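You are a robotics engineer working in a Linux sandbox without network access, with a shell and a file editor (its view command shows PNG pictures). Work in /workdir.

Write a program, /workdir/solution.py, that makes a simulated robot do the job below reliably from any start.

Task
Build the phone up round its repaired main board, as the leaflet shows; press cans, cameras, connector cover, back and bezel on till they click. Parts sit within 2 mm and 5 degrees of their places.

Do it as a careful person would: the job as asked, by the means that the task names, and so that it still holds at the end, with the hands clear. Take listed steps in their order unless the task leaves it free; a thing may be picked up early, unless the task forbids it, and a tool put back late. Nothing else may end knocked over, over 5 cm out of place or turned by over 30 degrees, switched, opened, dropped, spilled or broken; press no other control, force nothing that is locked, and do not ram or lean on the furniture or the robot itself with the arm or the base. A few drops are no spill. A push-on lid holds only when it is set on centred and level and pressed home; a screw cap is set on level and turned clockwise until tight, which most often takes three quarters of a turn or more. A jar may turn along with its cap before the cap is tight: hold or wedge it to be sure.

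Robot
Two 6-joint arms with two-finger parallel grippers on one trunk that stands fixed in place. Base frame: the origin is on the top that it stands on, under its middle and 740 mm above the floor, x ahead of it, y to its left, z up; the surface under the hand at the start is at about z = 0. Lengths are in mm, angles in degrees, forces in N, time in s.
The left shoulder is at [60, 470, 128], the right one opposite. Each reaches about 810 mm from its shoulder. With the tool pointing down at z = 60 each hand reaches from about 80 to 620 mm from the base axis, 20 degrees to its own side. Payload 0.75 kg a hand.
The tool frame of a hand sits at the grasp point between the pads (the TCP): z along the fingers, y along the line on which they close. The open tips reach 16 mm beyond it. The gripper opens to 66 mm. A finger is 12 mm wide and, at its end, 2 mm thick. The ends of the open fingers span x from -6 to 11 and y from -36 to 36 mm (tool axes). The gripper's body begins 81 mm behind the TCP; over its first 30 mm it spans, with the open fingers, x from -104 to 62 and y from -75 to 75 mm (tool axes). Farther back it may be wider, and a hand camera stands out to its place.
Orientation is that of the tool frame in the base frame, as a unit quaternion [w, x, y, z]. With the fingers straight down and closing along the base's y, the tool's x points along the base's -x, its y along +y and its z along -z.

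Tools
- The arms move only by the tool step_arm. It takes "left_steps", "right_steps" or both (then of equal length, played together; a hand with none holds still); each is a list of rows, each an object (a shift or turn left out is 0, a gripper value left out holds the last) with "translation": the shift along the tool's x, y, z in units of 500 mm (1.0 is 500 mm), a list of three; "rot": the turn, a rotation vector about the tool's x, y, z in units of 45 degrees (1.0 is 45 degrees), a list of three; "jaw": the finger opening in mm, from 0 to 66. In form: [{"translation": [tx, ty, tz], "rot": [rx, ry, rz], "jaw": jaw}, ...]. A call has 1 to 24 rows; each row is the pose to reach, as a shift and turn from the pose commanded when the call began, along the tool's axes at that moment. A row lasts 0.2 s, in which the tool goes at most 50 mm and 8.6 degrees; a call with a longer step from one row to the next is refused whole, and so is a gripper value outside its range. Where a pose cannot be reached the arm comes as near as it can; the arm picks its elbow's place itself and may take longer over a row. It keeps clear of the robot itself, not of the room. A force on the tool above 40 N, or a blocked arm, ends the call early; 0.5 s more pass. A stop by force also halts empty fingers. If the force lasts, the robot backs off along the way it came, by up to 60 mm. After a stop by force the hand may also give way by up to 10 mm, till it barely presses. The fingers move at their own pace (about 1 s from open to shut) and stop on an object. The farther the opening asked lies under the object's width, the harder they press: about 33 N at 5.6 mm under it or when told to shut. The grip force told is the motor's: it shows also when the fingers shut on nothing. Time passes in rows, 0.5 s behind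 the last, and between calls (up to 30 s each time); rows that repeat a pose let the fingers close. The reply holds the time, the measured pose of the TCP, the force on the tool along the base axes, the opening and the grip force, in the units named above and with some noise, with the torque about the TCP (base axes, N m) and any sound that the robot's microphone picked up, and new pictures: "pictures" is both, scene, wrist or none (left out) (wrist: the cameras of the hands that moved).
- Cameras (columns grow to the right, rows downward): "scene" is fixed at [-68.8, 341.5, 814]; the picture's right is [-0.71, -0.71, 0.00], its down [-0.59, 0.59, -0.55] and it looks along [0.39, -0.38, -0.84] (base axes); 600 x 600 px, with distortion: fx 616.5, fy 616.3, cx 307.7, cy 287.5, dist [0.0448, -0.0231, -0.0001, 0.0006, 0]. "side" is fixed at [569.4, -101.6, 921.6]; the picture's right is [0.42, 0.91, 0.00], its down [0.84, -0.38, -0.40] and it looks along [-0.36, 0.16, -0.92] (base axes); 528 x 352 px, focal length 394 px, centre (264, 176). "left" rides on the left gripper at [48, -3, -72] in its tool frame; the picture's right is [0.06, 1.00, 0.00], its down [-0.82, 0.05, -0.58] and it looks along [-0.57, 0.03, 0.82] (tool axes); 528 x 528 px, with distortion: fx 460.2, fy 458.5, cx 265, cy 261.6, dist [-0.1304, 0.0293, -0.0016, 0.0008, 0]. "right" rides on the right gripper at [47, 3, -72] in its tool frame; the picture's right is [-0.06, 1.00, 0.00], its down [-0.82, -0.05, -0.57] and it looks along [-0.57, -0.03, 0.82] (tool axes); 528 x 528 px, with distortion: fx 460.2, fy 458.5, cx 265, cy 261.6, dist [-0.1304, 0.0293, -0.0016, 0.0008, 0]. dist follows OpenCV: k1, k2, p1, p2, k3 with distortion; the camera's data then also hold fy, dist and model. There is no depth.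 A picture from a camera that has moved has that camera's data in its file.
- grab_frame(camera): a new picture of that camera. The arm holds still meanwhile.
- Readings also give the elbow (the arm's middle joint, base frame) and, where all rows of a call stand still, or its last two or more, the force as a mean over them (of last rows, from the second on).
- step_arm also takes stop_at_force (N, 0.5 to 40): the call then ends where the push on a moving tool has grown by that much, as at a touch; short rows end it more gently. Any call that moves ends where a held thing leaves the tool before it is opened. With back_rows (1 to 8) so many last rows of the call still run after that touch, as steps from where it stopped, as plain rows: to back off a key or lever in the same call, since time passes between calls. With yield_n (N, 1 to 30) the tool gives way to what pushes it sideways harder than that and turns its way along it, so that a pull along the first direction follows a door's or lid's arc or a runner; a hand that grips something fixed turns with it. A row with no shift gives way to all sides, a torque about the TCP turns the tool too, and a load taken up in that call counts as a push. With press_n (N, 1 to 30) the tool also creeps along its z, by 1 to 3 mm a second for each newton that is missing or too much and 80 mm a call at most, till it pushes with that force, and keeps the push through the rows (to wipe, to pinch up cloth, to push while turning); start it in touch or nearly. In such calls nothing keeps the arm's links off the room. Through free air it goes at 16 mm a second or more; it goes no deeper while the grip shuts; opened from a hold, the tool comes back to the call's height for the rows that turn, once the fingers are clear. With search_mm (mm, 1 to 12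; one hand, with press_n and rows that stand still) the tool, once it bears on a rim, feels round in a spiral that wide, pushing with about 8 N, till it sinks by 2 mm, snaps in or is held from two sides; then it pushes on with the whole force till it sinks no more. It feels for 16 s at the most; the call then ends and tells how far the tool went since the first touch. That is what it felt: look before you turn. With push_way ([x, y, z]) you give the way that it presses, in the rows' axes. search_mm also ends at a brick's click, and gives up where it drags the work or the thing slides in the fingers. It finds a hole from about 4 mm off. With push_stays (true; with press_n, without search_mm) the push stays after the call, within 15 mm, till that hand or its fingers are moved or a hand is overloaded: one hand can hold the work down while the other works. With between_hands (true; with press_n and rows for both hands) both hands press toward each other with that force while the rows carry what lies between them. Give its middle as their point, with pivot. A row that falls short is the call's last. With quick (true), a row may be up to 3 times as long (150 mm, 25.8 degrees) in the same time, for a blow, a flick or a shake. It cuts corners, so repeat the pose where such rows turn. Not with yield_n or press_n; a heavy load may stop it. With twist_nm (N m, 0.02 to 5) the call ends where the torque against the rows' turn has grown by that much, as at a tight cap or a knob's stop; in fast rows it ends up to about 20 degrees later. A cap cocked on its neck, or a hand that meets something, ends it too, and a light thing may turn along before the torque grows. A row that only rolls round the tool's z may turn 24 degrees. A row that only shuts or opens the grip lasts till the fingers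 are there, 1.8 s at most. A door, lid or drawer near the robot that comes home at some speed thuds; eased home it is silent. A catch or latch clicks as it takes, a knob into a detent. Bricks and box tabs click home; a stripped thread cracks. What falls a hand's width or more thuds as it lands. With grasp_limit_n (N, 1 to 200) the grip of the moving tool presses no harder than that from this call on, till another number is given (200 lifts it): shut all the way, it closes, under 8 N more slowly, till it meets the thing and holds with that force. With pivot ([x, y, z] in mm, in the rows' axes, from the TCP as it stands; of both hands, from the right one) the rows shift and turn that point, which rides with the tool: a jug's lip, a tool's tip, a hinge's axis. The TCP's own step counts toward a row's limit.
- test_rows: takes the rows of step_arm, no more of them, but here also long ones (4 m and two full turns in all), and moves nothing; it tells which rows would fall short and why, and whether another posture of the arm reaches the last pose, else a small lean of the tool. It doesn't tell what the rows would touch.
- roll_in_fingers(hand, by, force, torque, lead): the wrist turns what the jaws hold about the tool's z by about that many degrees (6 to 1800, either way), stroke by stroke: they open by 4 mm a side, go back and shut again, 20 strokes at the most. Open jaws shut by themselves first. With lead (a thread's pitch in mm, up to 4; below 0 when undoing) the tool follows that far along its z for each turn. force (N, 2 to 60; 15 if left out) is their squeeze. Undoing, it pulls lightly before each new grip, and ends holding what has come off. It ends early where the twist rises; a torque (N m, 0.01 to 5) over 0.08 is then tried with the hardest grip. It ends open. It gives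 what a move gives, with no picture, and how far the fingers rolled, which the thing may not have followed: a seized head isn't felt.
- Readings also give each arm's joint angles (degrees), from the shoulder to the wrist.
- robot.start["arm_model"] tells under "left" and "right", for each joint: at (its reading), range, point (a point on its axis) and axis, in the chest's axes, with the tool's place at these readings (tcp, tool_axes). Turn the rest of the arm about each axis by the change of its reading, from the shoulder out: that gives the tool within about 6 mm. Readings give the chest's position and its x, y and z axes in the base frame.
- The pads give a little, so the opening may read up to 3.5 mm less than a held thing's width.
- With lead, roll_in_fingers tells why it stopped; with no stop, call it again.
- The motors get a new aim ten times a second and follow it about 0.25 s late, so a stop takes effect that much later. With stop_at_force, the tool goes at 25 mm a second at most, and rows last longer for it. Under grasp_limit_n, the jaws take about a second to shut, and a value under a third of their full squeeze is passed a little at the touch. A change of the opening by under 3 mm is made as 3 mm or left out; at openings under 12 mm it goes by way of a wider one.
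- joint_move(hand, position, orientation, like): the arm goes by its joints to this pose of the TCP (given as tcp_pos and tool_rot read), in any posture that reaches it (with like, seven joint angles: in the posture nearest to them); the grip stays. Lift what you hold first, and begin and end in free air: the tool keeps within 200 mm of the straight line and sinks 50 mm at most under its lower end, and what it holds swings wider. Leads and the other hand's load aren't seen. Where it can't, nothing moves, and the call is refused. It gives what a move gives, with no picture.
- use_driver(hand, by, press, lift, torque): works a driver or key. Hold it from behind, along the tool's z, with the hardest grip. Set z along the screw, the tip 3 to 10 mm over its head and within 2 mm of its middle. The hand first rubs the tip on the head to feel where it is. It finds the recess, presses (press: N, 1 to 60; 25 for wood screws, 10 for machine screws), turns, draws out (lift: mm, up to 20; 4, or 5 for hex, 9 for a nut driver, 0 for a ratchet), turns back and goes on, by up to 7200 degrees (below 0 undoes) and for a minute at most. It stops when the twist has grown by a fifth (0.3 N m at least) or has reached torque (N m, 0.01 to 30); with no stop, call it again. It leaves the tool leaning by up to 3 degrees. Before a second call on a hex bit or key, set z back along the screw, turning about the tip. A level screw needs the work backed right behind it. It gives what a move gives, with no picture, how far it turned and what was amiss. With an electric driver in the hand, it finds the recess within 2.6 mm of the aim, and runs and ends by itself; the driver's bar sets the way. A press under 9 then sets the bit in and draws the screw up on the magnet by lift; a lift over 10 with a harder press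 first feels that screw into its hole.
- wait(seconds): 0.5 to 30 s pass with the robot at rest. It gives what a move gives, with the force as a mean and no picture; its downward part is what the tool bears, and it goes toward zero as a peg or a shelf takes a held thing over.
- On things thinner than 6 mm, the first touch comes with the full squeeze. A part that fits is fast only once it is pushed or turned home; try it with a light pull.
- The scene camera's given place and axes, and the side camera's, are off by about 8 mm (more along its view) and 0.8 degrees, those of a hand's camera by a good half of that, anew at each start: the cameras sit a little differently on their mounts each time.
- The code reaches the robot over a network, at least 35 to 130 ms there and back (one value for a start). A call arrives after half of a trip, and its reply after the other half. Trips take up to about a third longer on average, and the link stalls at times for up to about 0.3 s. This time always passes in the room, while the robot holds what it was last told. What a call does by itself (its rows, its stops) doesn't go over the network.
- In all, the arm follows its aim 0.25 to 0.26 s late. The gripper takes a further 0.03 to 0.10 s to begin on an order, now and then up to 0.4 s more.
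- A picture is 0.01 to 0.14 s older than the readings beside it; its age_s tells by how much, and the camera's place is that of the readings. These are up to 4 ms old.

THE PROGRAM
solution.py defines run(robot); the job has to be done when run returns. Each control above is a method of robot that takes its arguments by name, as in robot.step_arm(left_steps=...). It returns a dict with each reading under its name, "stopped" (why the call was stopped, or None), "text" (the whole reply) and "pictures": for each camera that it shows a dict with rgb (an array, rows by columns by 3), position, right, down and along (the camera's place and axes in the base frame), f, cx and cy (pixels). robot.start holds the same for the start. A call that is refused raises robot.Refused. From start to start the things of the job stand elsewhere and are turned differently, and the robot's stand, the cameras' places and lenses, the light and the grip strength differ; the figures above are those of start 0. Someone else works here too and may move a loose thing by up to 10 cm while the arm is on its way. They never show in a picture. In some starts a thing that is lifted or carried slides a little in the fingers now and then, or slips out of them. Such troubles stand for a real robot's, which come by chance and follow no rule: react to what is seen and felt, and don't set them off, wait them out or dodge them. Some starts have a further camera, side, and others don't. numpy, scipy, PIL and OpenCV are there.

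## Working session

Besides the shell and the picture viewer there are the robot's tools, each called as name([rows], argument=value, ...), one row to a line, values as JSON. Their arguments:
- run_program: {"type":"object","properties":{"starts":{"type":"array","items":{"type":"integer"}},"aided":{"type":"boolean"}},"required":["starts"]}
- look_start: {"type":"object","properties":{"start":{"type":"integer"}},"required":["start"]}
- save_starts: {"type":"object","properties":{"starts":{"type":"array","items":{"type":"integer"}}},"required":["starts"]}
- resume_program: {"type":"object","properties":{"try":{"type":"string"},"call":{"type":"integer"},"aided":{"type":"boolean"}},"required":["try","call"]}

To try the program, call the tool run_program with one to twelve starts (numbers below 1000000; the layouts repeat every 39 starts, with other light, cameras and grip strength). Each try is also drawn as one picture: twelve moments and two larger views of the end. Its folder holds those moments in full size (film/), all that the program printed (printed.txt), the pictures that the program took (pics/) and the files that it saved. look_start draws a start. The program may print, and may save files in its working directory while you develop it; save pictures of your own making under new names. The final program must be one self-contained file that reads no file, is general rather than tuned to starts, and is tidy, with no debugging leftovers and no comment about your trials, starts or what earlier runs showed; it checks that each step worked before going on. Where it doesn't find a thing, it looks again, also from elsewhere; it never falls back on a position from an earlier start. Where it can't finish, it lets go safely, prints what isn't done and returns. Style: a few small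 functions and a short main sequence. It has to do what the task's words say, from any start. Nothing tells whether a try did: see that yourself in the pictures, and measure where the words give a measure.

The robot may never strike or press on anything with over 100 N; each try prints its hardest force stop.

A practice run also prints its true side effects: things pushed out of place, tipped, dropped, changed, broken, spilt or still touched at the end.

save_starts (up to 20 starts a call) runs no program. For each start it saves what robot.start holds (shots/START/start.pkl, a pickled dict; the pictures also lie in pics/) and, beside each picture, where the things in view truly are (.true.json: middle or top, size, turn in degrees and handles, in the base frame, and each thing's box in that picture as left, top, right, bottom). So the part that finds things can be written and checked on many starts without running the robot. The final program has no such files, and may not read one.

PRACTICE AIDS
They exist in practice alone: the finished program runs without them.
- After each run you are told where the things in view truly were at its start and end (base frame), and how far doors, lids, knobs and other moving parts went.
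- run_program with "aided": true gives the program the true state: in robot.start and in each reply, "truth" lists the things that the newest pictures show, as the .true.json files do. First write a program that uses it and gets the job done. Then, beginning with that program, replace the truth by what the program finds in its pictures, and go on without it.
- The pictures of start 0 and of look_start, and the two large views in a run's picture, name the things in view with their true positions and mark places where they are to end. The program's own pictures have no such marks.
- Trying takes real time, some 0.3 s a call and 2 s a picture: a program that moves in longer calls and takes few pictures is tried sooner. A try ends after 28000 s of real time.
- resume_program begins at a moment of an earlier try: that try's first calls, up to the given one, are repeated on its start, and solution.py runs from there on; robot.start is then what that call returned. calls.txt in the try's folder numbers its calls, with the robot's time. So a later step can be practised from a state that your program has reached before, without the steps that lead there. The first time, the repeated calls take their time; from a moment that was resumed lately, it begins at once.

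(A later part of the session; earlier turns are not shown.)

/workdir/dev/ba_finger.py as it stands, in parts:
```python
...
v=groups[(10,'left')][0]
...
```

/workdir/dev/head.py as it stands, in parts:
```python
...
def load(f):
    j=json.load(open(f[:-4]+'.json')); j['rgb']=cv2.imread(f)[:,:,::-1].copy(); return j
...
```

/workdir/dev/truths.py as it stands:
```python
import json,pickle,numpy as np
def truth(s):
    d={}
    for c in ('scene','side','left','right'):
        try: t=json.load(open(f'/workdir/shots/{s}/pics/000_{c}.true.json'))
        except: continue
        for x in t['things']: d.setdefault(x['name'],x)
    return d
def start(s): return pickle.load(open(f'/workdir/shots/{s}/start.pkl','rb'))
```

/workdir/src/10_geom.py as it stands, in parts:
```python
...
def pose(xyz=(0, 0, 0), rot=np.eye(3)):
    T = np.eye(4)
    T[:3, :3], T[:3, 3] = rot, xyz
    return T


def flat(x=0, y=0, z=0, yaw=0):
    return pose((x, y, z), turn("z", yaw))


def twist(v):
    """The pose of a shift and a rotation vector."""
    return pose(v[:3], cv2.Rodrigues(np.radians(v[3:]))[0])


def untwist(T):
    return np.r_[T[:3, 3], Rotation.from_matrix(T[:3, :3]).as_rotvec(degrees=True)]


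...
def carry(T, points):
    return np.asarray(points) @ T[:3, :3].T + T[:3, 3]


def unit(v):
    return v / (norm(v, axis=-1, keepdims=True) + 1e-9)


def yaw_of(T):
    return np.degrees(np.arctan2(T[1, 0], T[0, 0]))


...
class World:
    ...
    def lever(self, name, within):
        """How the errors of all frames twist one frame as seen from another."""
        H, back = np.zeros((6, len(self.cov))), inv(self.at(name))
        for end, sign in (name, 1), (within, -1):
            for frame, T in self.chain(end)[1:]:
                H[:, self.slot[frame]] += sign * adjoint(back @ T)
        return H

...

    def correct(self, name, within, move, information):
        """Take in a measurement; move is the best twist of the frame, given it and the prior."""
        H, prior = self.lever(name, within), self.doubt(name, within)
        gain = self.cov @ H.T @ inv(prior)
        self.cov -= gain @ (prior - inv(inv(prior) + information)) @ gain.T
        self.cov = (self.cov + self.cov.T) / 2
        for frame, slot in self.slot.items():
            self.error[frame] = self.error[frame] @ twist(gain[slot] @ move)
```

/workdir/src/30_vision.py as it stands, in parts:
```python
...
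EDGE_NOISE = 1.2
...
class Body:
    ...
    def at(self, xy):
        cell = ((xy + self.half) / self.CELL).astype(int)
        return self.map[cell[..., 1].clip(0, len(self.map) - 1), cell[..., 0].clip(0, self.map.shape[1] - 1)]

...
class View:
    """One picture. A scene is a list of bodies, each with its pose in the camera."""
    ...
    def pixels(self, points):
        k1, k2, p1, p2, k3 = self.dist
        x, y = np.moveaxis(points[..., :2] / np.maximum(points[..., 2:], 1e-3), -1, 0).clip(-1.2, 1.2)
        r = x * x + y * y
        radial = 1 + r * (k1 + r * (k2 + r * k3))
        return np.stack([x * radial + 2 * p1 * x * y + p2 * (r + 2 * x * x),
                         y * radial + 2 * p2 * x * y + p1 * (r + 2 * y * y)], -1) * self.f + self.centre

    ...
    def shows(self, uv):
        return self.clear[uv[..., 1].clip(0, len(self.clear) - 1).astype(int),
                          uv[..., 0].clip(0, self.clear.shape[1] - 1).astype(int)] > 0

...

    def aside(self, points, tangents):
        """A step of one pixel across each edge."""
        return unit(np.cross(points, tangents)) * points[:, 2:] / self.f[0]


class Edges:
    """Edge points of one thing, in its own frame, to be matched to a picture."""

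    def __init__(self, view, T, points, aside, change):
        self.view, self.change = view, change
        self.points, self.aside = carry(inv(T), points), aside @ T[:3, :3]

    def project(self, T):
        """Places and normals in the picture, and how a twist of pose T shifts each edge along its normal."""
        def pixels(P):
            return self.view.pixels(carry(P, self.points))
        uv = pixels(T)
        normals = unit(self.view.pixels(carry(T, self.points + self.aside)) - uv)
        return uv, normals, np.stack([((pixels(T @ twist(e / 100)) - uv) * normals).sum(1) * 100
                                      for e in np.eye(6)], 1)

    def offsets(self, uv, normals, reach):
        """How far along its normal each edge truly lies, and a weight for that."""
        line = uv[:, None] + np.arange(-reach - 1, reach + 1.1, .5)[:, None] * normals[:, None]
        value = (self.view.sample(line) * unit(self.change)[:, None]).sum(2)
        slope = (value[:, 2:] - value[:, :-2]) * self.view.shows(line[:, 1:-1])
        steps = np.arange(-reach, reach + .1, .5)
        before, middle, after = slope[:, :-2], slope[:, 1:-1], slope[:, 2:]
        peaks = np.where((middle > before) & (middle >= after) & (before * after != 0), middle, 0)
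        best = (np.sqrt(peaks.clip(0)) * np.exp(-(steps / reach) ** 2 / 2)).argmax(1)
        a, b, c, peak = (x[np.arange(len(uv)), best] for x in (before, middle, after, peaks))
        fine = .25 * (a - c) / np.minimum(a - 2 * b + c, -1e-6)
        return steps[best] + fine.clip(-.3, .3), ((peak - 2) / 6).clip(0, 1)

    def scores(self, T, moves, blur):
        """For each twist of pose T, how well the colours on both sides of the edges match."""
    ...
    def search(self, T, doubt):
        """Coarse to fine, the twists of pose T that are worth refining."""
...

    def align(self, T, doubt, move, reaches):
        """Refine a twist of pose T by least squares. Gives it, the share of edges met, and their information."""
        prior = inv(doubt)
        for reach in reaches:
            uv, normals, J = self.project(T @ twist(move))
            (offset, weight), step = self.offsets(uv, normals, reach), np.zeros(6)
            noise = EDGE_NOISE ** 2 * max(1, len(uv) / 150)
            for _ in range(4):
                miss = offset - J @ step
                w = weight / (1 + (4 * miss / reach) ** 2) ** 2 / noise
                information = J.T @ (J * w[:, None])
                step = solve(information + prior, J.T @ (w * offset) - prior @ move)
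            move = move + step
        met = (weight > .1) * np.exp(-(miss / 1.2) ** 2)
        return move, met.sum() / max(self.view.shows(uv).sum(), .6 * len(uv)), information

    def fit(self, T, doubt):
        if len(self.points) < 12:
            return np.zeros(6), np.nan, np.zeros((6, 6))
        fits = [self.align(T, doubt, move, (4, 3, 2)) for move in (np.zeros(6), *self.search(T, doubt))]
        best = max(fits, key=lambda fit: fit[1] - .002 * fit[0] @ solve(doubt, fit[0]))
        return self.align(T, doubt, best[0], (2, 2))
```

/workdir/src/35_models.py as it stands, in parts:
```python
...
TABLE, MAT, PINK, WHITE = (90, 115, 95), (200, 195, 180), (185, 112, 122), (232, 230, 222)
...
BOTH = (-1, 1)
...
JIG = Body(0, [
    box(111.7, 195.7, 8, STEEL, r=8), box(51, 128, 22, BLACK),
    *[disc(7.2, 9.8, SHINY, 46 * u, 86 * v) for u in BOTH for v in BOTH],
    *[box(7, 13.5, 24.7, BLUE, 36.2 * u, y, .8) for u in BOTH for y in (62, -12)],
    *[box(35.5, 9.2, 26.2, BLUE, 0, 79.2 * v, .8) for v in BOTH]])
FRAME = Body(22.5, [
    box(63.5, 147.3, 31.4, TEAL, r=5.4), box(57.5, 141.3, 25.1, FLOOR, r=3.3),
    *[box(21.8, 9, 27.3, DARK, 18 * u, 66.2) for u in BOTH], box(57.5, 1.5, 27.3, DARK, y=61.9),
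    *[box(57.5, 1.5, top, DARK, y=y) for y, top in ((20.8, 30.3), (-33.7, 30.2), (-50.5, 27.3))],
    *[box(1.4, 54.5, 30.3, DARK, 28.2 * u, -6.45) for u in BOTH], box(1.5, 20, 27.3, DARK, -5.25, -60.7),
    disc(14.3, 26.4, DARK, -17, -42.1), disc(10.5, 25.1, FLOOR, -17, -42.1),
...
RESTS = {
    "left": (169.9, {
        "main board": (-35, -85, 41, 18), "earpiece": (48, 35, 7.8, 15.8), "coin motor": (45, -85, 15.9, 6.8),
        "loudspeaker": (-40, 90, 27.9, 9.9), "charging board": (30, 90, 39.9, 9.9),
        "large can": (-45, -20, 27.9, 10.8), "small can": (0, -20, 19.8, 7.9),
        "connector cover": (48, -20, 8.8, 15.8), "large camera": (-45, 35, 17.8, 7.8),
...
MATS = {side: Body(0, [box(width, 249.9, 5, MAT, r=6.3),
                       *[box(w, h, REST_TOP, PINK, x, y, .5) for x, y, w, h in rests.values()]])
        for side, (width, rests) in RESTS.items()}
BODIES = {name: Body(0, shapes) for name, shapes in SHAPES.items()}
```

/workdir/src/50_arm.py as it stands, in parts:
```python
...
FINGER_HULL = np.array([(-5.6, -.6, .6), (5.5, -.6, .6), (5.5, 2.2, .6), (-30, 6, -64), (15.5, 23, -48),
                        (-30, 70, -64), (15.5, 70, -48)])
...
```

View /workdir/dev/m.png

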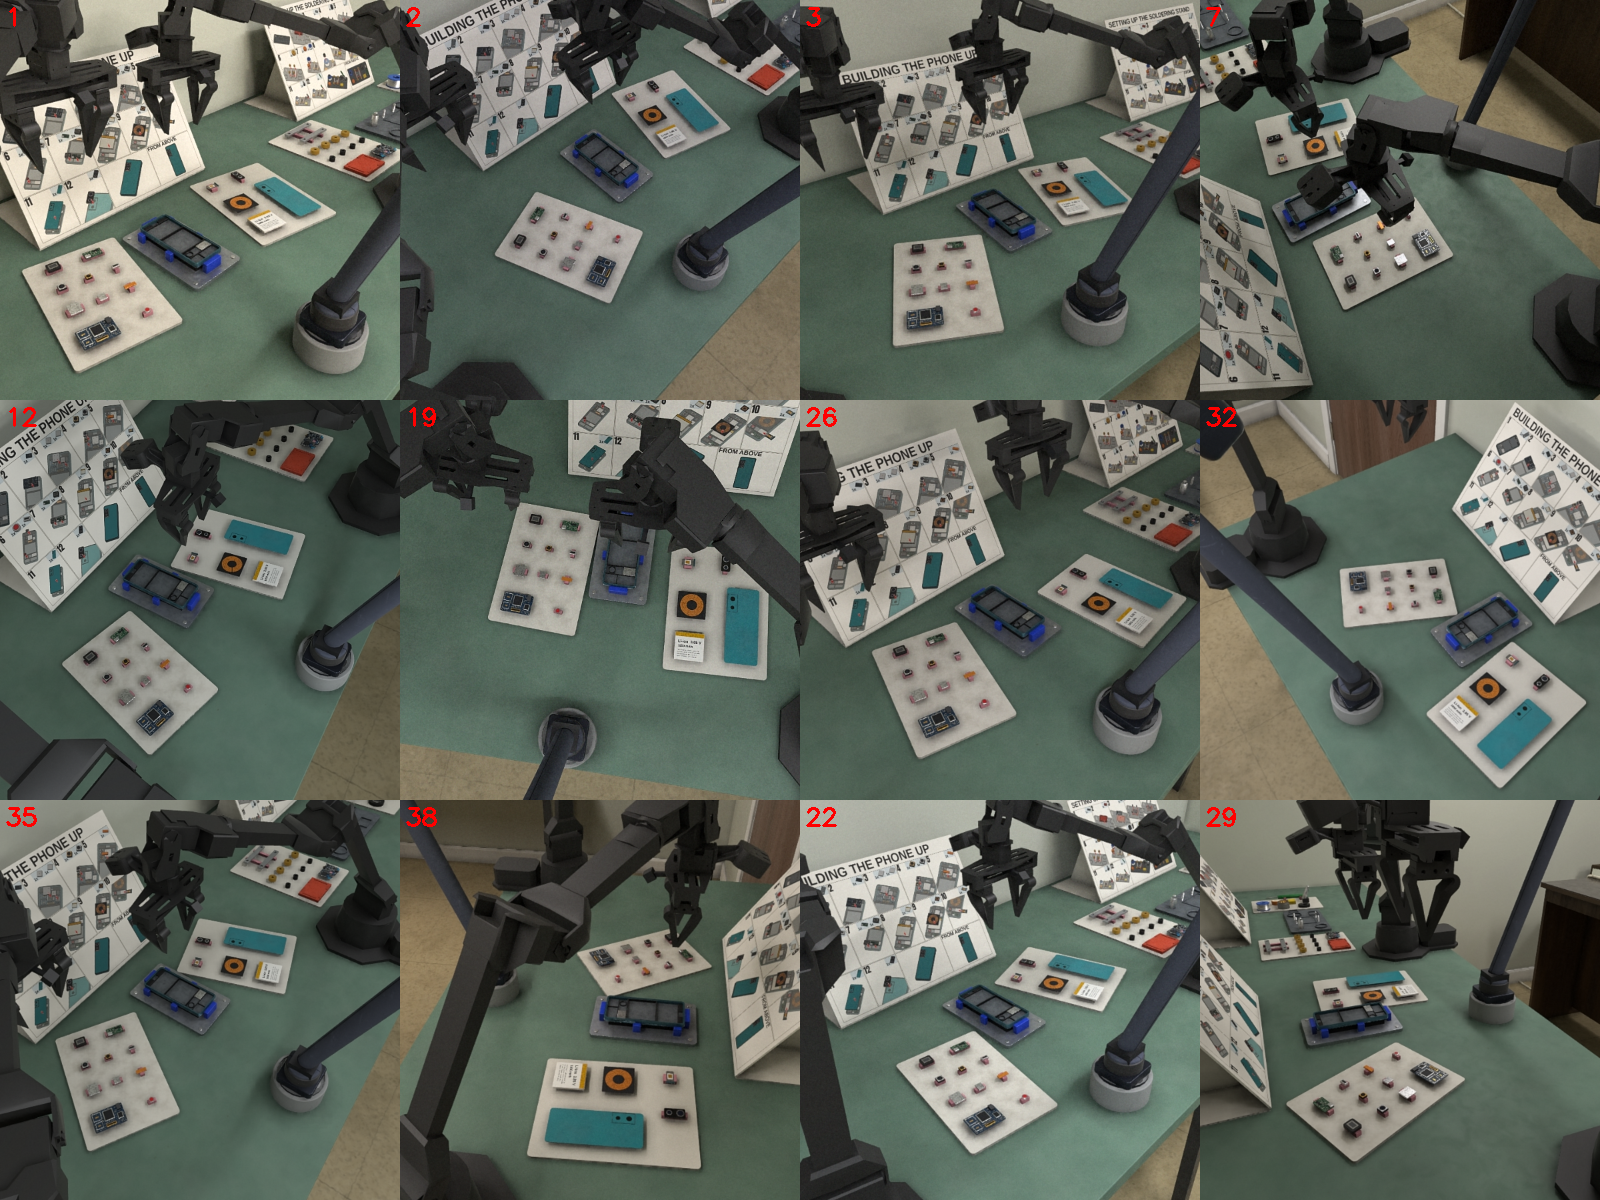

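```bash
cd /workdir; cat dev/ba_finger.py; cat dev/e3.py | head -60; python3 - <<'E'
import pickle
L=pickle.load(open('/workdir/runs/011_start1/log.pkl','rb'))
print([(l['tag'],l['side']) for l in L])
r=L[5]['r']; print({k:(v if k!='pictures' else {c:{a:b for a,b in p.items() if a!='rgb'} for c,p in v.items()}) for k,v in r.items() if k!='truth'})
E
```

```text
exec(open('dev/head.py').read()); exec(open('dev/data.py').read()); exec(open('dev/ba.py').read()); exec(open('dev/lib0.py').read())
from scipy.optimize import least_squares
groups={}
for tag in ('jaw','small','wide'):
  for v,T in dataset(tag):
    v.clear[4:-4,4:-4]=1
    tool=pose(v.r[v.side+'_tcp_pos'],qmat(v.r[v.side+'_tool_rot'])); v.M=inv(v.given)@tool; v.o=v.r[v.side+'_opening']
    g=groups.setdefault((v.key[0],v.side),[])
    if tag=='jaw' or len([u for u in g if u.o>65])<5: g.append(v)
keys=list(groups)
for k in keys:
    M0=groups[k][0].M; M=M0@twist(np.mean([untwist(inv(M0)@v.M) for v in groups[k]],0))
    for v in groups[k]: v.M=M
def ray(v,uv): 
    p=cv2.undistortPoints(np.array([[527.-uv[0],527-uv[1]]]),np.array([[v.f[0],0,v.centre[0]],[0,v.f[1],v.centre[1]],[0,0,1]]),np.array(v.dist))[0,0]; return np.r_[p,1]
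# params: per side finger: far point A(x,y), B(x,y,z), C(x,y,z), near start E(x,y,z), D(x,y)
def segs(p,o):
    out=[]
    for s,q in ((1,p[:11]),(-1,p[11:22])):
        A=np.array([q[0],q[1],-40.]);B=q[2:5];C=B+[9.,q[6],q[7]]; D=np.array([q[8],q[9],-5.]); E=np.array([q[5],q[10],C[2]])
        for a,b,t in ((B,A,np.linspace(.04,.9,20)),(C,B,np.linspace(.15,.85,10)),(D,E,np.linspace(0,.92,15))):
            P=a+np.outer(t,b-a); P[:,1]=s*(P[:,1]+o/2); d=(b-a)*[1,s,1]*s
            out.append(np.c_[P,np.tile(d/norm(d),(len(t),1))])
    return np.vstack(out)
q=[-23,5.8,-1.7,0,17,7.6,0,0,12,12.5,1.2]; p=np.array(q+q,float)
def measure(v,M,p,reach):
    S=segs(p,v.o); P=carry(M,S[:,:3]); t=S[:,3:]@M[:3,:3].T; uv=v.pixels(P); n=unit(v.pixels(P+unit(np.cross(P,t))*.2)-uv)
    d,w=v.offsets(uv,n,np.tile([1.,1,1],(len(P),1))*SG,reach); return uv+d[:,None]*n,n,w*v.shows(uv)
v=groups[(10,'left')][0]
tw={k:np.zeros(6) for k in keys}
# coarse start: brute force shift
for SG in (1,-1):
    S=segs(p,v.o); P=carry(v.M,S[:,:3]); t=S[:,3:]@v.M[:3,:3].T; uv=v.pixels(P); n=unit(v.pixels(P+unit(np.cross(P,t))*.2)-uv)
    if ((v.sample((uv+25*n)[None])-v.sample((uv-25*n)[None]))[0].sum(1)*SG).mean()>0: break
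print(SG)
for k in keys:
    best=[]
    vs=groups[k][:5]; g=np.mgrid[-8:8.1:.7,-8:8.1:.7,-8:8.1:1].reshape(3,-1).T; sc=0
    for v in vs:
        S=segs(p,v.o); P=carry(v.M,S[:,:3]); t=S[:,3:]@v.M[:3,:3].T; a=unit(np.cross(P,t))*SG; sh=(g@v.M[:3,:3].T)[:,None]
        lg=np.log(v.rgb.sum(2)+10); sc=sc+np.tanh(v.sample(v.pixels(P+a+sh),lg)-v.sample(v.pixels(P-a+sh),lg)).clip(-1,1)[:,np.r_[0:12,20:57,65:90]].mean(1)
    tw[k][:3]=g[sc.argmax()]; print(k,tw[k][:3],sc.max()/len(vs))
p0=p.copy()
for reach in (10,8,6,4,3,2,2):
    obs=[(i,v,*measure(v,v.M@twist(tw[k]),p,reach)) for i,k in enumerate(keys) for v in groups[k]]
    def res(x,raw=False):
        r=[]
        for i,v,m,n,w in obs:
            r.append(((v.pixels(carry(v.M@twist(x[22+6*i:28+6*i]),segs(x[:22],v.o)[:,:3]))-m)*n).sum(1)*np.sqrt(w))
        r=np.concatenate(r)
        if raw: return r
        return np.r_[r/np.sqrt(1+(r/(reach/4))**2)**.5,(x[:22]-p0)/10,(x[22:].reshape(-1,6)/[3,3,3,.5,.5,.5]).ravel(),(x[:11]-x[11:22])/SYM]
    SYM=.02
    f=least_squares(res,np.r_[p,np.concatenate([tw[k] for k in keys])],max_nfev=5); p=f.x[:22]
    for i,k in enumerate(keys): tw[k]=f.x[22+6*i:28+6*i]
    r=res(f.x,True); print(reach,np.median(abs(r[r!=0])))
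print(p[:11],p[11:]); [print(k,tw[k]) for k in keys]
pickle.dump((p,tw),open('dev/finger.pkl','wb'))
ims=[]
for v in (groups[(1,'left')][0],groups[(1,'left')][5]):
    im=cv2.resize(np.clip(255*(v.rgb.clip(0)/255.)**0.5,0,255).astype(np.uint8),None,fx=2,fy=2)
    for u in v.pixels(carry(v.M@twist(tw[(1,'left')]),segs(p,v.o)[:,:3])): cv2.circle(im,tuple(np.round(u*2+.5).astype(int)),1,(255,0,0),-1)
    ims.append(im[::-1,::-1][400:800])
save(ims,1)
def run(robot):
    L, R = Arm(robot,'left'), Arm(robot,'right')
    L.cR=DOWN.copy()
    Rt=rz(-90)@ry(-15)@DOWN
    L.move([300,60,70],Rt,jaw=20,hold=3)
    r=robot.wait(seconds=25); LOG.append(dict(LOG[-1],r=r,tag='w20'))
    rng=np.random.default_rng(0)
    p0=L.cp.copy()
    for k in range(30): L.move(p0+[0.02*(-1)**k,0,0],tag='tiny',hold=2)
    for k in range(30): L.move(p0+rng.normal(0,0.3,3),tag='small',hold=2)
    for k in range(30): L.move(p0+rng.normal(0,1.0,3),tag='mid',hold=2)
    dump()
[('', 'left'), ('', 'right'), ('frame', 'right'), ('frame', 'right'), ('frame', 'right'), ('frame', 'right'), ('frame', 'right'), ('frame', 'right'), ('frame', 'right'), ('frame', 'right'), ('frame', 'right'), ('frame', 'right'), ('frame', 'right'), ('frame', 'right'), ('', 'right'), ('wide', 'right'), ('wide', 'right'), ('wide', 'right'), ('wide', 'right'), ('wide', 'right'), ('wide', 'right'), ('wide', 'right'), ('wide', 'right'), ('wide', 'right'), ('wide', 'right'), ('wide', 'right'), ('wide', 'right'), ('wide', 'right'), ('', 'right'), ('small', 'left'), ('small', 'left'), ('small', 'left'), ('small', 'left'), ('small', 'left'), ('small', 'left'), ('small', 'left'), ('small', 'left'), ('small', 'left'), ('small', 'left'), ('small', 'left'), ('small', 'left'), ('small', 'left'), ('small', 'left'), ('small', 'left'), ('small', 'left'),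 ('small', 'left'), ('small', 'left'), ('small', 'left'), ('', 'left'), ('frame', 'left'), ('frame', 'left'), ('frame', 'left'), ('frame', 'left'), ('frame', 'left'), ('frame', 'left'), ('frame', 'left'), ('frame', 'left'), ('jaw', 'left'), ('jaw', 'left'), ('jaw', 'left'), ('jaw', 'left'), ('jaw', 'left'), ('jaw', 'left'), ('jaw', 'left')]
{'stopped': None, 'text': "clock: 9.1\nleft_tcp_pos: [221.4, 328.9, 200.6]\nleft_tool_rot: [-0.003, 0.001, 1.0, 0.001]\nleft_force: [4.6, -5.2, 2.8]\nleft_moment: [0.22, 0.16, 0.05]\nleft_opening: 66.1\nleft_gripper_force: 0.1\nleft_joint angles: [41.0, -27.1, 0.0, 121.3, 0.2, 86.2, 40.8]\nleft_elbow: [-2.9, 525.1, 421.9]\nright_tcp_pos: [318.4, -30.1, 57.3]\nright_tool_rot: [0.078, -0.434, 0.897, 0.024]\nright_force: [10.0, 20.0, -1.7]\nright_moment: [-0.34, 0.09, -0.01]\nright_opening: 66.1\nright_gripper_force: 0.1\nright_joint angles: [60.7, 29.3, 0.0, 81.4, -3.2, 60.4, 10.4]\nright_elbow: [157.0, -297.0, 361.1]\nright joints allow a turn about the tool's z of: [160.0, -180.0]\nchest position: [-0.1, -0.0, 128.2]\nchest axes: [[1.0, 0.0, 0.0], [0.0, 1.0, 0.0], [0.0, 0.0, 1.0]]", 'clock': 9.1, 'left_tcp_pos': [221.4, 328.9, 200.6], 'left_tool_rot': [-0.003, 0.001, 1.0, 0.001], 'left_force': [4.6, -5.2, 2.8], 'left_moment': [0.22, 0.16, 0.05], 'left_opening': 66.1, 'left_gripper_force': 0.1, 'left_joint angles': [41.0, -27.1, 0.0, 121.3, 0.2, 86.2, 40.8], 'left_elbow': [-2.9, 525.1, 421.9], 'right_tcp_pos': [318.4, -30.1, 57.3], 'right_tool_rot': [0.078, -0.434, 0.897, 0.024], 'right_force': [10.0, 20.0, -1.7], 'right_moment': [-0.34, 0.09, -0.01], 'right_opening': 66.1, 'right_gripper_force': 0.1, 'right_joint angles': [60.7, 29.3, 0.0, 81.4, -3.2, 60.4, 10.4], 'right_elbow': [157.0, -297.0, 361.1], "right joints allow a turn about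 the tool's z of": [160.0, -180.0], 'chest position': [-0.1, -0.0, 128.2], 'chest axes': [[1.0, 0.0, 0.0], [0.0, 1.0, 0.0], [0.0, 0.0, 1.0]], 'pictures': {'right': {'position': array([278.4, -73.4, 120.5]), 'right': array([-0.7442,  0.6677, -0.0151]), 'down': array([0.4695, 0.5392, 0.6992]), 'along': array([ 0.4749,  0.5133, -0.7148]), 'f': 460.2, 'cx': 265.0, 'cy': 261.6, 'fy': 458.5, 'dist': array([-0.1304,  0.0293, -0.0016,  0.0008,  0.    ]), 'model': 'radial', 'age_s': 0.014}}}
```

```bash
cd /workdir; python3 - <<'E'
s=open('src/30_vision.py').read()
s=s.replace('''    def aside(self, points, tangents):
        """A step of one pixel across each edge."""
        return unit(np.cross(points, tangents)) * points[:, 2:] / self.f[0]
''','''    def aside(self, points, tangents):
        """A step of one pixel across each edge."""
        return unit(np.cross(points, tangents)) * points[:, 2:] / self.f[0]

    def spot(self, camera, pattern, scale, middle, reach):
        """Poses, best first, at which a pattern lies flat within reach of a point, each with its likeness."""
        filled = np.where(self.clear[..., None], self.rgb, np.median(self.rgb[::4, ::4], (0, 1))).astype(np.float32)
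        filled = cv2.GaussianBlur(filled, (0, 0), .4 * scale * self.f[0] / norm(camera[:3, 3] - middle))
        size = np.array(pattern.shape[1::-1])
        spread, finds = int(reach / scale), []
        grid = lattice(size + 2 * spread, scale)
        for yaw in np.arange(-180, 180, 5):
            uv = self.pixels(carry(np.float32(inv(camera) @ flat(*middle, yaw)), grid))
            plan = cv2.remap(filled, np.float32(uv), None, cv2.INTER_LINEAR, borderMode=cv2.BORDER_REPLICATE)
            likeness = cv2.matchTemplate(plan, pattern, cv2.TM_CCOEFF_NORMED)
            _, best, _, cell = cv2.minMaxLoc(likeness)
            finds.append((best, flat(*middle, yaw) @ flat(*(np.array(cell) - spread) * scale)))
        return sorted(finds, key=lambda find: -find[0])


def lattice(size, scale):
    x, y = ((np.arange(n) - (n - 1) / 2) * scale for n in size)
    return np.float32(np.dstack([*np.meshgrid(x, y), np.zeros(size[::-1])]))


def plan_of(things, scale, margin, ground):
    """Bodies at their poses, seen from straight above; the first is the largest."""
    size = (2 * (things[0][0].half + margin) / scale).astype(int)
    grid = lattice(3 * size, scale / 3)
    image = np.tile(np.float32(ground), (*grid.shape[:2], 1))
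    for body, T in things:
        shape = body.at(carry(inv(T), grid)[..., :2])
        image[shape > 0] = body.colours[shape[shape > 0]]
    return cv2.resize(cv2.GaussianBlur(image, (0, 0), 1.5), size, interpolation=cv2.INTER_AREA)
''')
open('src/30_vision.py','w').write(s)
E
cat > dev/head.py <<'E'
import cv2, json, pickle, glob, time, sys
import numpy as np
np.set_printoptions(precision=2,suppress=True,linewidth=200)
sys.path.insert(0,'/workdir/dev')
from truths import truth,start
for _f in sorted(glob.glob('/workdir/src/[0-8]*.py')): exec(compile(open(_f).read(),_f,'exec'))
def load(f):
    j=json.load(open(f[:-4]+'.json')); j['rgb']=cv2.imread(f)[:,:,::-1].copy(); return j
def save(ims,cols=None,f='/workdir/dev/m.png'):
    cols=cols or len(ims); H=max(i.shape[0] for i in ims);W=max(i.shape[1] for i in ims); rows=(len(ims)+cols-1)//cols
    M=np.zeros((rows*H,cols*W,3),np.uint8)
    for k,i in enumerate(ims): M[k//cols*H:k//cols*H+i.shape[0],k%cols*W:k%cols*W+i.shape[1]]=i
    cv2.imwrite(f,M[:,:,::-1])
E
cat > dev/t.py <<'E'
exec(open('/workdir/dev/head.py').read())
P={'jig':(plan_of([(JIG,np.eye(4)),(FRAME,np.eye(4))],3,4,TABLE),22)}
for side in MATS: P[side]=(plan_of([(MATS[side],np.eye(4))]+[(BODIES[n],flat(*r[:2])) for n,r in RESTS[side][1].items()],3,6,TABLE),10)
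for s in range(39):
    st=start(s); t=truth(s); v=View(st['pictures']['scene']); out=[]
    t0=time.time()
    for k,(p,z) in P.items():
        f=v.spot(v.given,p,3,(300,0,z),330)
        try:
            if k=='jig': W=flat(*t['open phone frame']['centre'][:2],0,-90)
            elif k=='right': o=t['teal phone back']; W=flat(*o['centre'][:2],0,o['yaw'])@flat(-45,30)
            else: o=t['repaired main board']; W=flat(*o['centre'][:2],0,o['yaw'])@flat(35,85)
        except KeyError: W=np.eye(4)
        sec=[g for g in f if abs(yaw_of(inv(f[0][1])@g[1]))>30 or norm((g[1]-f[0][1])[:2,3])>30][0]
        out.append('%s %.2f/%.2f d %4.0f %4.0f y %4.0f'%(k,f[0][0],sec[0],*(f[0][1]-W)[:2,3],yaw_of(inv(W)@f[0][1])))
    print(s,' | '.join(out),'%.1fs'%(time.time()-t0))
E
python3 dev/t.py
```

```text
0 jig 0.58/0.58 d   -4    9 y    0 | left 0.78/0.51 d   -7    8 y    3 | right 0.80/0.42 d   -6    8 y   -0 2.6s
1 jig 0.51/0.48 d  -65 -236 y  -15 | left 0.73/0.48 d  -21    1 y   -2 | right 0.71/0.38 d  -21   14 y    2 2.6s
2 jig 0.57/0.56 d  -31 -245 y  -15 | left 0.82/0.49 d   -2   11 y   -2 | right 0.80/0.41 d    1    9 y   -0 2.6s
3 jig 0.48/0.45 d -259   -5 y  125 | left 0.76/0.48 d    7   -3 y    1 | right 0.69/0.37 d   12   -8 y   -4 2.6s
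4 jig 0.52/0.52 d -250  -21 y  105 | left 0.60/0.36 d   28   -3 y   -2 | right 0.69/0.42 d   32   -5 y   -3 2.5s
5 jig 0.59/0.50 d   13   14 y    0 | left 0.84/0.56 d   10   12 y    1 | right 0.84/0.48 d    9   18 y    1 2.7s
6 jig 0.55/0.54 d  -59 -291 y   20 | left 0.70/0.43 d   12   -4 y    2 | right 0.73/0.47 d   21  -23 y    2 2.6s
7 jig 0.48/0.47 d -279  -35 y  135 | left 0.50/0.38 d    9   -7 y    0 | right 0.49/0.37 d   14  -10 y    2 2.6s
8 jig 0.56/0.54 d -112 -216 y  -25 | left 0.77/0.49 d   -1    9 y   -2 | right 0.73/0.40 d   10    3 y   -2 2.6s
9 jig 0.52/0.51 d -110 -217 y  180 | left 0.68/0.39 d   -9   -3 y    1 | right 0.78/0.51 d   -8  -15 y    1 2.6s
10 jig 0.55/0.51 d  -59 -238 y   10 | left 0.79/0.48 d   -3   -9 y   -2 | right 0.74/0.45 d   -1  -16 y   -3 2.3s
11 jig 0.51/0.50 d -283    5 y  100 | left 0.85/0.54 d    2    6 y    1 | right 0.79/0.46 d   -0   14 y   -2 2.2s
12 jig 0.55/0.52 d    2  -12 y    0 | left 0.84/0.52 d   -4  -12 y   -0 | right 0.78/0.48 d   -1  -15 y    1 2.2s
13 jig 0.48/0.46 d -302   56 y  -80 | left 0.81/0.52 d  -19    4 y    1 | right 0.77/0.44 d  -18   13 y    1 2.2s
14 jig 0.43/0.42 d   -9 -227 y -150 | left 0.72/0.53 d   -5   -4 y    1 | right 0.67/0.46 d   -9   -5 y   -2 2.2s
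15 jig 0.50/0.47 d  -16 -181 y   -5 | left 0.52/0.39 d   14    4 y   -0 | right 0.62/0.38 d   14    4 y    1 2.2s
16 jig 0.55/0.50 d  -30 -204 y    5 | left 0.75/0.46 d   -7    2 y   -2 | right 0.72/0.44 d   -2    2 y    1 2.2s
17 jig 0.55/0.53 d    7 -226 y    5 | left 0.81/0.50 d   18   -1 y    0 | right 0.74/0.45 d   23   -6 y    1 2.4s
18 jig 0.53/0.51 d  -86 -253 y   -5 | left 0.76/0.48 d    6   -3 y    1 | right 0.73/0.44 d    5   -8 y   -2 2.5s
19 jig 0.51/0.50 d  269 -295 y  -85 | left 0.77/0.47 d   27   -9 y   -2 | right 0.66/0.42 d   25  -13 y   -2 2.5s
20 jig 0.58/0.51 d   -1   18 y    0 | left 0.82/0.52 d   -2   12 y    0 | right 0.80/0.48 d   -1   23 y    2 2.4s
21 jig 0.57/0.53 d  -73 -230 y   35 | left 0.69/0.49 d    6   11 y   -0 | right 0.62/0.38 d    5   10 y    2 2.5s
22 jig 0.53/0.51 d -283  -62 y  115 | left 0.80/0.50 d  -14   -2 y   -1 | right 0.71/0.49 d  -23   10 y    1 2.6s
23 jig 0.57/0.53 d  -38 -208 y   -5 | left 0.81/0.48 d   22    4 y   -2 | right 0.76/0.44 d   21    1 y   -2 2.6s
24 jig 0.57/0.47 d    4   20 y    0 | left 0.81/0.53 d    0   22 y    1 | right 0.71/0.42 d    0   30 y   -2 2.5s
25 jig 0.53/0.50 d -408  -61 y   60 | left 0.82/0.53 d  -14    4 y   -0 | right 0.45/0.37 d  -22    6 y   -1 2.4s
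26 jig 0.53/0.49 d  134 -425 y   25 | left 0.74/0.47 d   -1   -2 y   -2 | right 0.76/0.51 d    2   -4 y   -4 2.4s
27 jig 0.53/0.51 d  -37 -201 y  -10 | left 0.78/0.49 d    8    4 y    0 | right 0.73/0.42 d   19   -7 y    1 2.4s
28 jig 0.54/0.53 d  -44 -233 y   15 | left 0.77/0.47 d   -6   16 y    2 | right 0.80/0.47 d   -9   14 y   -2 2.5s
29 jig 0.52/0.52 d -351  -10 y   55 | left 0.71/0.49 d    3   11 y   -1 | right 0.58/0.35 d    2   25 y   -2 2.7s
30 jig 0.49/0.49 d -139 -211 y    5 | left 0.83/0.54 d  -13    7 y    0 | right 0.80/0.47 d  -10   11 y    1 2.8s
31 jig 0.52/0.51 d -235  -54 y  125 | left 0.49/0.39 d   18  -20 y   -1 | right 0.48/0.43 d   23  -38 y   -2 2.7s
32 jig 0.53/0.53 d  212 -226 y  -80 | left 0.82/0.48 d    9    0 y    1 | right 0.83/0.44 d   10   -1 y   -3 2.6s
33 jig 0.60/0.57 d -129 -209 y  -25 | left 0.80/0.53 d   -4   -6 y    1 | right 0.77/0.38 d    1  -10 y    0 2.7s
34 jig 0.58/0.56 d  -77 -244 y  -20 | left 0.79/0.47 d    8   10 y    2 | right 0.70/0.37 d   22   10 y    2 2.8s
35 jig 0.51/0.50 d -309   16 y   85 | left 0.83/0.53 d   -7   17 y    1 | right 0.81/0.46 d   -9   22 y    1 2.7s
36 jig 0.63/0.59 d  -63 -254 y  -20 | left 0.66/0.44 d   14    0 y    0 | right 0.68/0.39 d   14  -17 y   -0 2.5s
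37 jig 0.50/0.46 d -179 -348 y  -70 | left 0.70/0.44 d    5    9 y   -1 | right 0.66/0.46 d   10   11 y    0 2.5s
38 jig 0.57/0.55 d  -62 -259 y    5 | left 0.65/0.39 d  -11   -3 y   -2 | right 0.81/0.40 d   -8    4 y    2 2.5s
```

```bash
cd /workdir; python3 - <<'E'
s=open('src/30_vision.py').read()
s=s.replace('''        filled = cv2.GaussianBlur(filled, (0, 0), .4 * scale * self.f[0] / norm(camera[:3, 3] - middle))
''','''        filled = tints(cv2.GaussianBlur(filled, (0, 0), .4 * scale * self.f[0] / norm(camera[:3, 3] - middle)))
''')
s=s.replace('''    return cv2.resize(cv2.GaussianBlur(image, (0, 0), 1.5), size, interpolation=cv2.INTER_AREA)
''','''    return tints(cv2.resize(cv2.GaussianBlur(image, (0, 0), 1.5), size, interpolation=cv2.INTER_AREA))
''')
s=s.replace('''def lattice(''','''def tints(rgb):
    """Brightness and two colour differences, which a change of light shifts but hardly stretches."""
    return np.log(rgb + 15) @ np.float32([[.1, .1, .1], [-1, 1, 0], [-.5, -.5, 1]]).T


def lattice(''')
open('src/30_vision.py','w').write(s)
E
python3 dev/t.py
```

```text
0 jig 0.73/0.51 d   -4    6 y    0 | left 0.71/0.33 d   -7    8 y    3 | right 0.96/0.80 d   -4    4 y   -0 2.8s
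1 jig 0.51/0.35 d  -14   -0 y    0 | left 0.60/0.32 d  -14   -0 y    3 | right 0.90/0.73 d  -14    6 y   -3 2.9s
2 jig 0.67/0.47 d    4    5 y    0 | left 0.72/0.33 d    1   10 y    3 | right 0.95/0.66 d    6    5 y   -0 2.8s
3 jig 0.42/0.36 d   16  -10 y    0 | left 0.70/0.32 d   13   -5 y    1 | right 0.91/0.67 d   14  -12 y   -4 2.8s
4 jig 0.40/0.35 d   37  -13 y    0 | left 0.48/0.29 d   32   -8 y   -2 | right 0.91/0.71 d   38  -13 y    2 2.7s
5 jig 0.74/0.52 d   10   11 y    0 | left 0.77/0.38 d   13    9 y    1 | right 0.95/0.74 d   12   16 y    1 2.9s
6 jig 0.54/0.37 d   19  -16 y    0 | left 0.68/0.31 d   13   -7 y    2 | right 0.93/0.63 d   22  -25 y    2 3.0s
7 jig 0.48/0.35 d    8  -13 y    0 | left 0.43/0.27 d    9  -10 y    0 | right 0.65/0.52 d   13  -15 y    2 2.8s
8 jig 0.51/0.37 d    7    5 y    0 | left 0.66/0.33 d    4    9 y    3 | right 0.92/0.66 d   11   -1 y   -2 2.7s
9 jig 0.60/0.43 d   -5  -13 y    0 | left 0.71/0.31 d   -6   -6 y    1 | right 0.95/0.73 d   -5  -18 y    1 2.7s
10 jig 0.57/0.39 d    2  -15 y    0 | left 0.66/0.32 d    0  -11 y   -2 | right 0.93/0.78 d    2  -22 y   -3 2.7s
11 jig 0.65/0.46 d    4    8 y    0 | left 0.76/0.36 d    5    6 y    1 | right 0.93/0.76 d    3    9 y   -2 3.0s
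12 jig 0.69/0.49 d    2  -15 y    0 | left 0.78/0.35 d   -1  -12 y   -0 | right 0.96/0.79 d    3  -17 y    1 2.6s
13 jig 0.60/0.42 d  -17    8 y    0 | left 0.71/0.35 d  -16    3 y    1 | right 0.92/0.75 d  -15   10 y    1 2.6s
14 jig 0.53/0.37 d  -10   -7 y    0 | left 0.64/0.37 d   -8   -4 y    1 | right 0.91/0.67 d  -12  -12 y   -2 2.8s
15 jig 0.33/0.32 d   12   -2 y    5 | left 0.44/0.28 d   11    3 y   -0 | right 0.91/0.72 d   14    1 y    1 2.6s
16 jig 0.50/0.35 d    2   -4 y    0 | left 0.64/0.32 d   -2    0 y    3 | right 0.93/0.78 d    5   -7 y    1 2.6s
17 jig 0.57/0.39 d   22   -7 y    0 | left 0.79/0.34 d   21   -3 y    0 | right 0.94/0.67 d   26  -12 y    1 2.8s
18 jig 0.52/0.36 d   10  -10 y    0 | left 0.70/0.32 d   12   -7 y    1 | right 0.93/0.57 d    8  -14 y   -2 2.5s
19 jig 0.58/0.43 d  387  -60 y  -90 | left 0.74/0.31 d   27   -9 y   -2 | right 0.93/0.67 d   28  -16 y   -2 2.6s
20 jig 0.73/0.52 d   -1   15 y    0 | left 0.77/0.36 d    1   12 y    0 | right 0.93/0.66 d    1   21 y    2 2.5s
21 jig 0.55/0.37 d    2    6 y    0 | left 0.60/0.35 d    3   10 y   -0 | right 0.90/0.66 d   -0    7 y    2 2.6s
22 jig 0.47/0.34 d  -17   -3 y    0 | left 0.62/0.34 d  -11   -3 y   -1 | right 0.90/0.73 d  -17    3 y    1 2.7s
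23 jig 0.62/0.43 d   26   -1 y    0 | left 0.74/0.32 d   22    4 y   -2 | right 0.94/0.78 d   21   -2 y   -2 2.5s
24 jig 0.61/0.42 d    4   20 y    0 | left 0.71/0.35 d    5   17 y    1 | right 0.91/0.74 d    3   27 y   -2 2.4s
25 jig 0.61/0.46 d  -19    0 y    0 | left 0.73/0.37 d  -15    2 y   -0 | right 0.81/0.59 d  -21    0 y    4 2.4s
26 jig 0.53/0.37 d  315  -57 y  -90 | left 0.65/0.31 d    3   -2 y    3 | right 0.94/0.71 d    7  -10 y    1 2.4s
27 jig 0.45/0.35 d   16   -7 y    0 | left 0.67/0.32 d   11    1 y    0 | right 0.94/0.78 d   18  -10 y    1 2.6s
28 jig 0.69/0.48 d   -2   11 y    0 | left 0.72/0.32 d   -3   16 y    2 | right 0.95/0.77 d   -5    8 y   -2 2.7s
29 jig 0.42/0.33 d   -2    5 y    0 | left 0.57/0.34 d    3   11 y   -1 | right 0.86/0.70 d   -2   10 y   -2 2.5s
30 jig 0.58/0.41 d   -8    5 y    0 | left 0.74/0.36 d   -7    4 y    0 | right 0.95/0.76 d   -7    6 y    1 2.5s
31 jig 0.35/0.33 d    2   -9 y -170 | left 0.41/0.31 d   25  -30 y   -1 | right 0.77/0.56 d   36  -56 y    3 2.5s
32 jig 0.71/0.50 d  321    3 y  -90 | left 0.74/0.35 d   11    3 y    1 | right 0.95/0.79 d   13   -1 y    2 2.4s
33 jig 0.58/0.40 d    2   -9 y    0 | left 0.72/0.35 d   -1   -6 y    1 | right 0.95/0.79 d    5  -15 y    0 2.5s
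34 jig 0.76/0.54 d   16    8 y    0 | left 0.77/0.33 d   11   10 y    2 | right 0.94/0.62 d   24    6 y    2 2.4s
35 jig 0.70/0.50 d   -5   17 y    0 | left 0.77/0.35 d   -4   15 y    1 | right 0.94/0.75 d   -8   19 y    1 2.7s
36 jig 0.45/0.36 d   14  -10 y    0 | left 0.63/0.31 d   14   -3 y    0 | right 0.91/0.72 d   12  -23 y   -0 2.7s
37 jig 0.36/0.36 d    0   24 y    5 | left 0.59/0.31 d   13    5 y   -1 | right 0.88/0.66 d   19   -2 y    0 2.6s
38 jig 0.60/0.46 d  -11    5 y    0 | left 0.50/0.31 d  -12    4 y   -2 | right 0.95/0.74 d   -9    7 y    2 2.8s
```

```bash
cd /workdir; python3 - <<'E'
s=open('src/10_geom.py').read()
a=s.index('    def correct(')
s=s[:a]+'''    def correct(self, name, within, fit):
        """Take in where a picture showed one frame within another."""
        total = np.zeros(len(self.cov))
        for _ in range(3):
            H, miss = self.lever(name, within), untwist(inv(fit.pose) @ self.at(name, within))
            gain = self.cov @ H.T @ inv(np.eye(6) + fit.information @ H @ self.cov @ H.T)
            step = gain @ (fit.pull - fit.information @ (miss - H @ total)) - total
            total += step
            for frame, slot in self.slot.items():
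                self.error[frame] = self.error[frame] @ twist(step[slot])
        self.cov -= gain @ fit.information @ H @ self.cov
        self.cov = (self.cov + self.cov.T) / 2


'''
open('src/10_geom.py','w').write(s)
s=open('src/30_vision.py').read()
a=s.index('    def align(')
s=s[:a]+'''    def align(self, T, doubt, move, reaches):
        """Refine a twist of pose T by least squares."""
        prior = inv(doubt)
        for reach in reaches:
            uv, normals, J = self.project(T @ twist(move))
            (offset, weight), step = self.offsets(uv, normals, reach), np.zeros(6)
            noise = EDGE_NOISE ** 2 * max(1, len(uv) / 150)
            for _ in range(4):
                miss = offset - J @ step
                w = weight / (1 + (4 * miss / reach) ** 2) ** 2 / noise
                information = J.T @ (J * w[:, None])
                step = solve(information + prior, J.T @ (w * offset) - prior @ move)
            move = move + step
        met = (weight > .1) * np.exp(-(miss / 1.2) ** 2)
        share = met.sum() / max(self.view.shows(uv).sum(), .6 * len(uv))
        return Fit(T @ twist(move), share, move, information, prior @ move)

    def fit(self, T, doubt):
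        if len(self.points) < 12:
            return Fit(T, np.nan)
        fits = [self.align(T, doubt, move, (4, 3, 2)) for move in (np.zeros(6), *self.search(T, doubt))]
        best = max(fits, key=lambda fit: fit.share - .002 * fit.move @ fit.pull)
        return self.align(T, doubt, best.move, (2, 2))


@dataclass
class Fit:
    """A pose in a picture, the share of edges that met there, and how firmly and which way they pull on it."""
    pose: np.ndarray
    share: float
    move: np.ndarray = None
    information: np.ndarray = None
    pull: np.ndarray = None

'''
open('src/30_vision.py','w').write(s)
E
cat > dev/t.py <<'E'
exec(open('/workdir/dev/head.py').read())
L=pickle.load(open('/workdir/runs/011_start10/log.pkl','rb'))
ims=[]
p,tw=pickle.load(open('dev/finger.pkl','rb'))
print(tw[(10,'left')])
for l in [l for l in L if l['tag']=='jaw'][::1]:
    r=l['r']; v=View(r['pictures']['left']); o=r['left_opening']; print(o)
    tool=pose(r['left_tcp_pos'],Rotation.from_quat(r['left_tool_rot'],scalar_first=True).as_matrix())
    T=inv(v.given)@tool@twist(tw[(10,'left')])@pose((3.45,0,18.85))
    im=np.clip(255*(v.rgb.clip(0)/255.)**0.5,0,255).astype(np.uint8)
    for s in BOTH:
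        uv=v.pixels(carry(T,(FINGER_HULL+(0,o/2,0))*(1,s,1)))
        cv2.polylines(im,[cv2.convexHull(uv.astype(np.int32))],True,(255,0,0))
    ims.append(im[::-1,::-1])
save(ims[:6],3)
E
python3 dev/t.py
```

```text
[-0.33  0.91  1.75  0.16  0.01  0.1 ]
66.1
50.0
40.0
30.1
20.0
12.1
7.9
```

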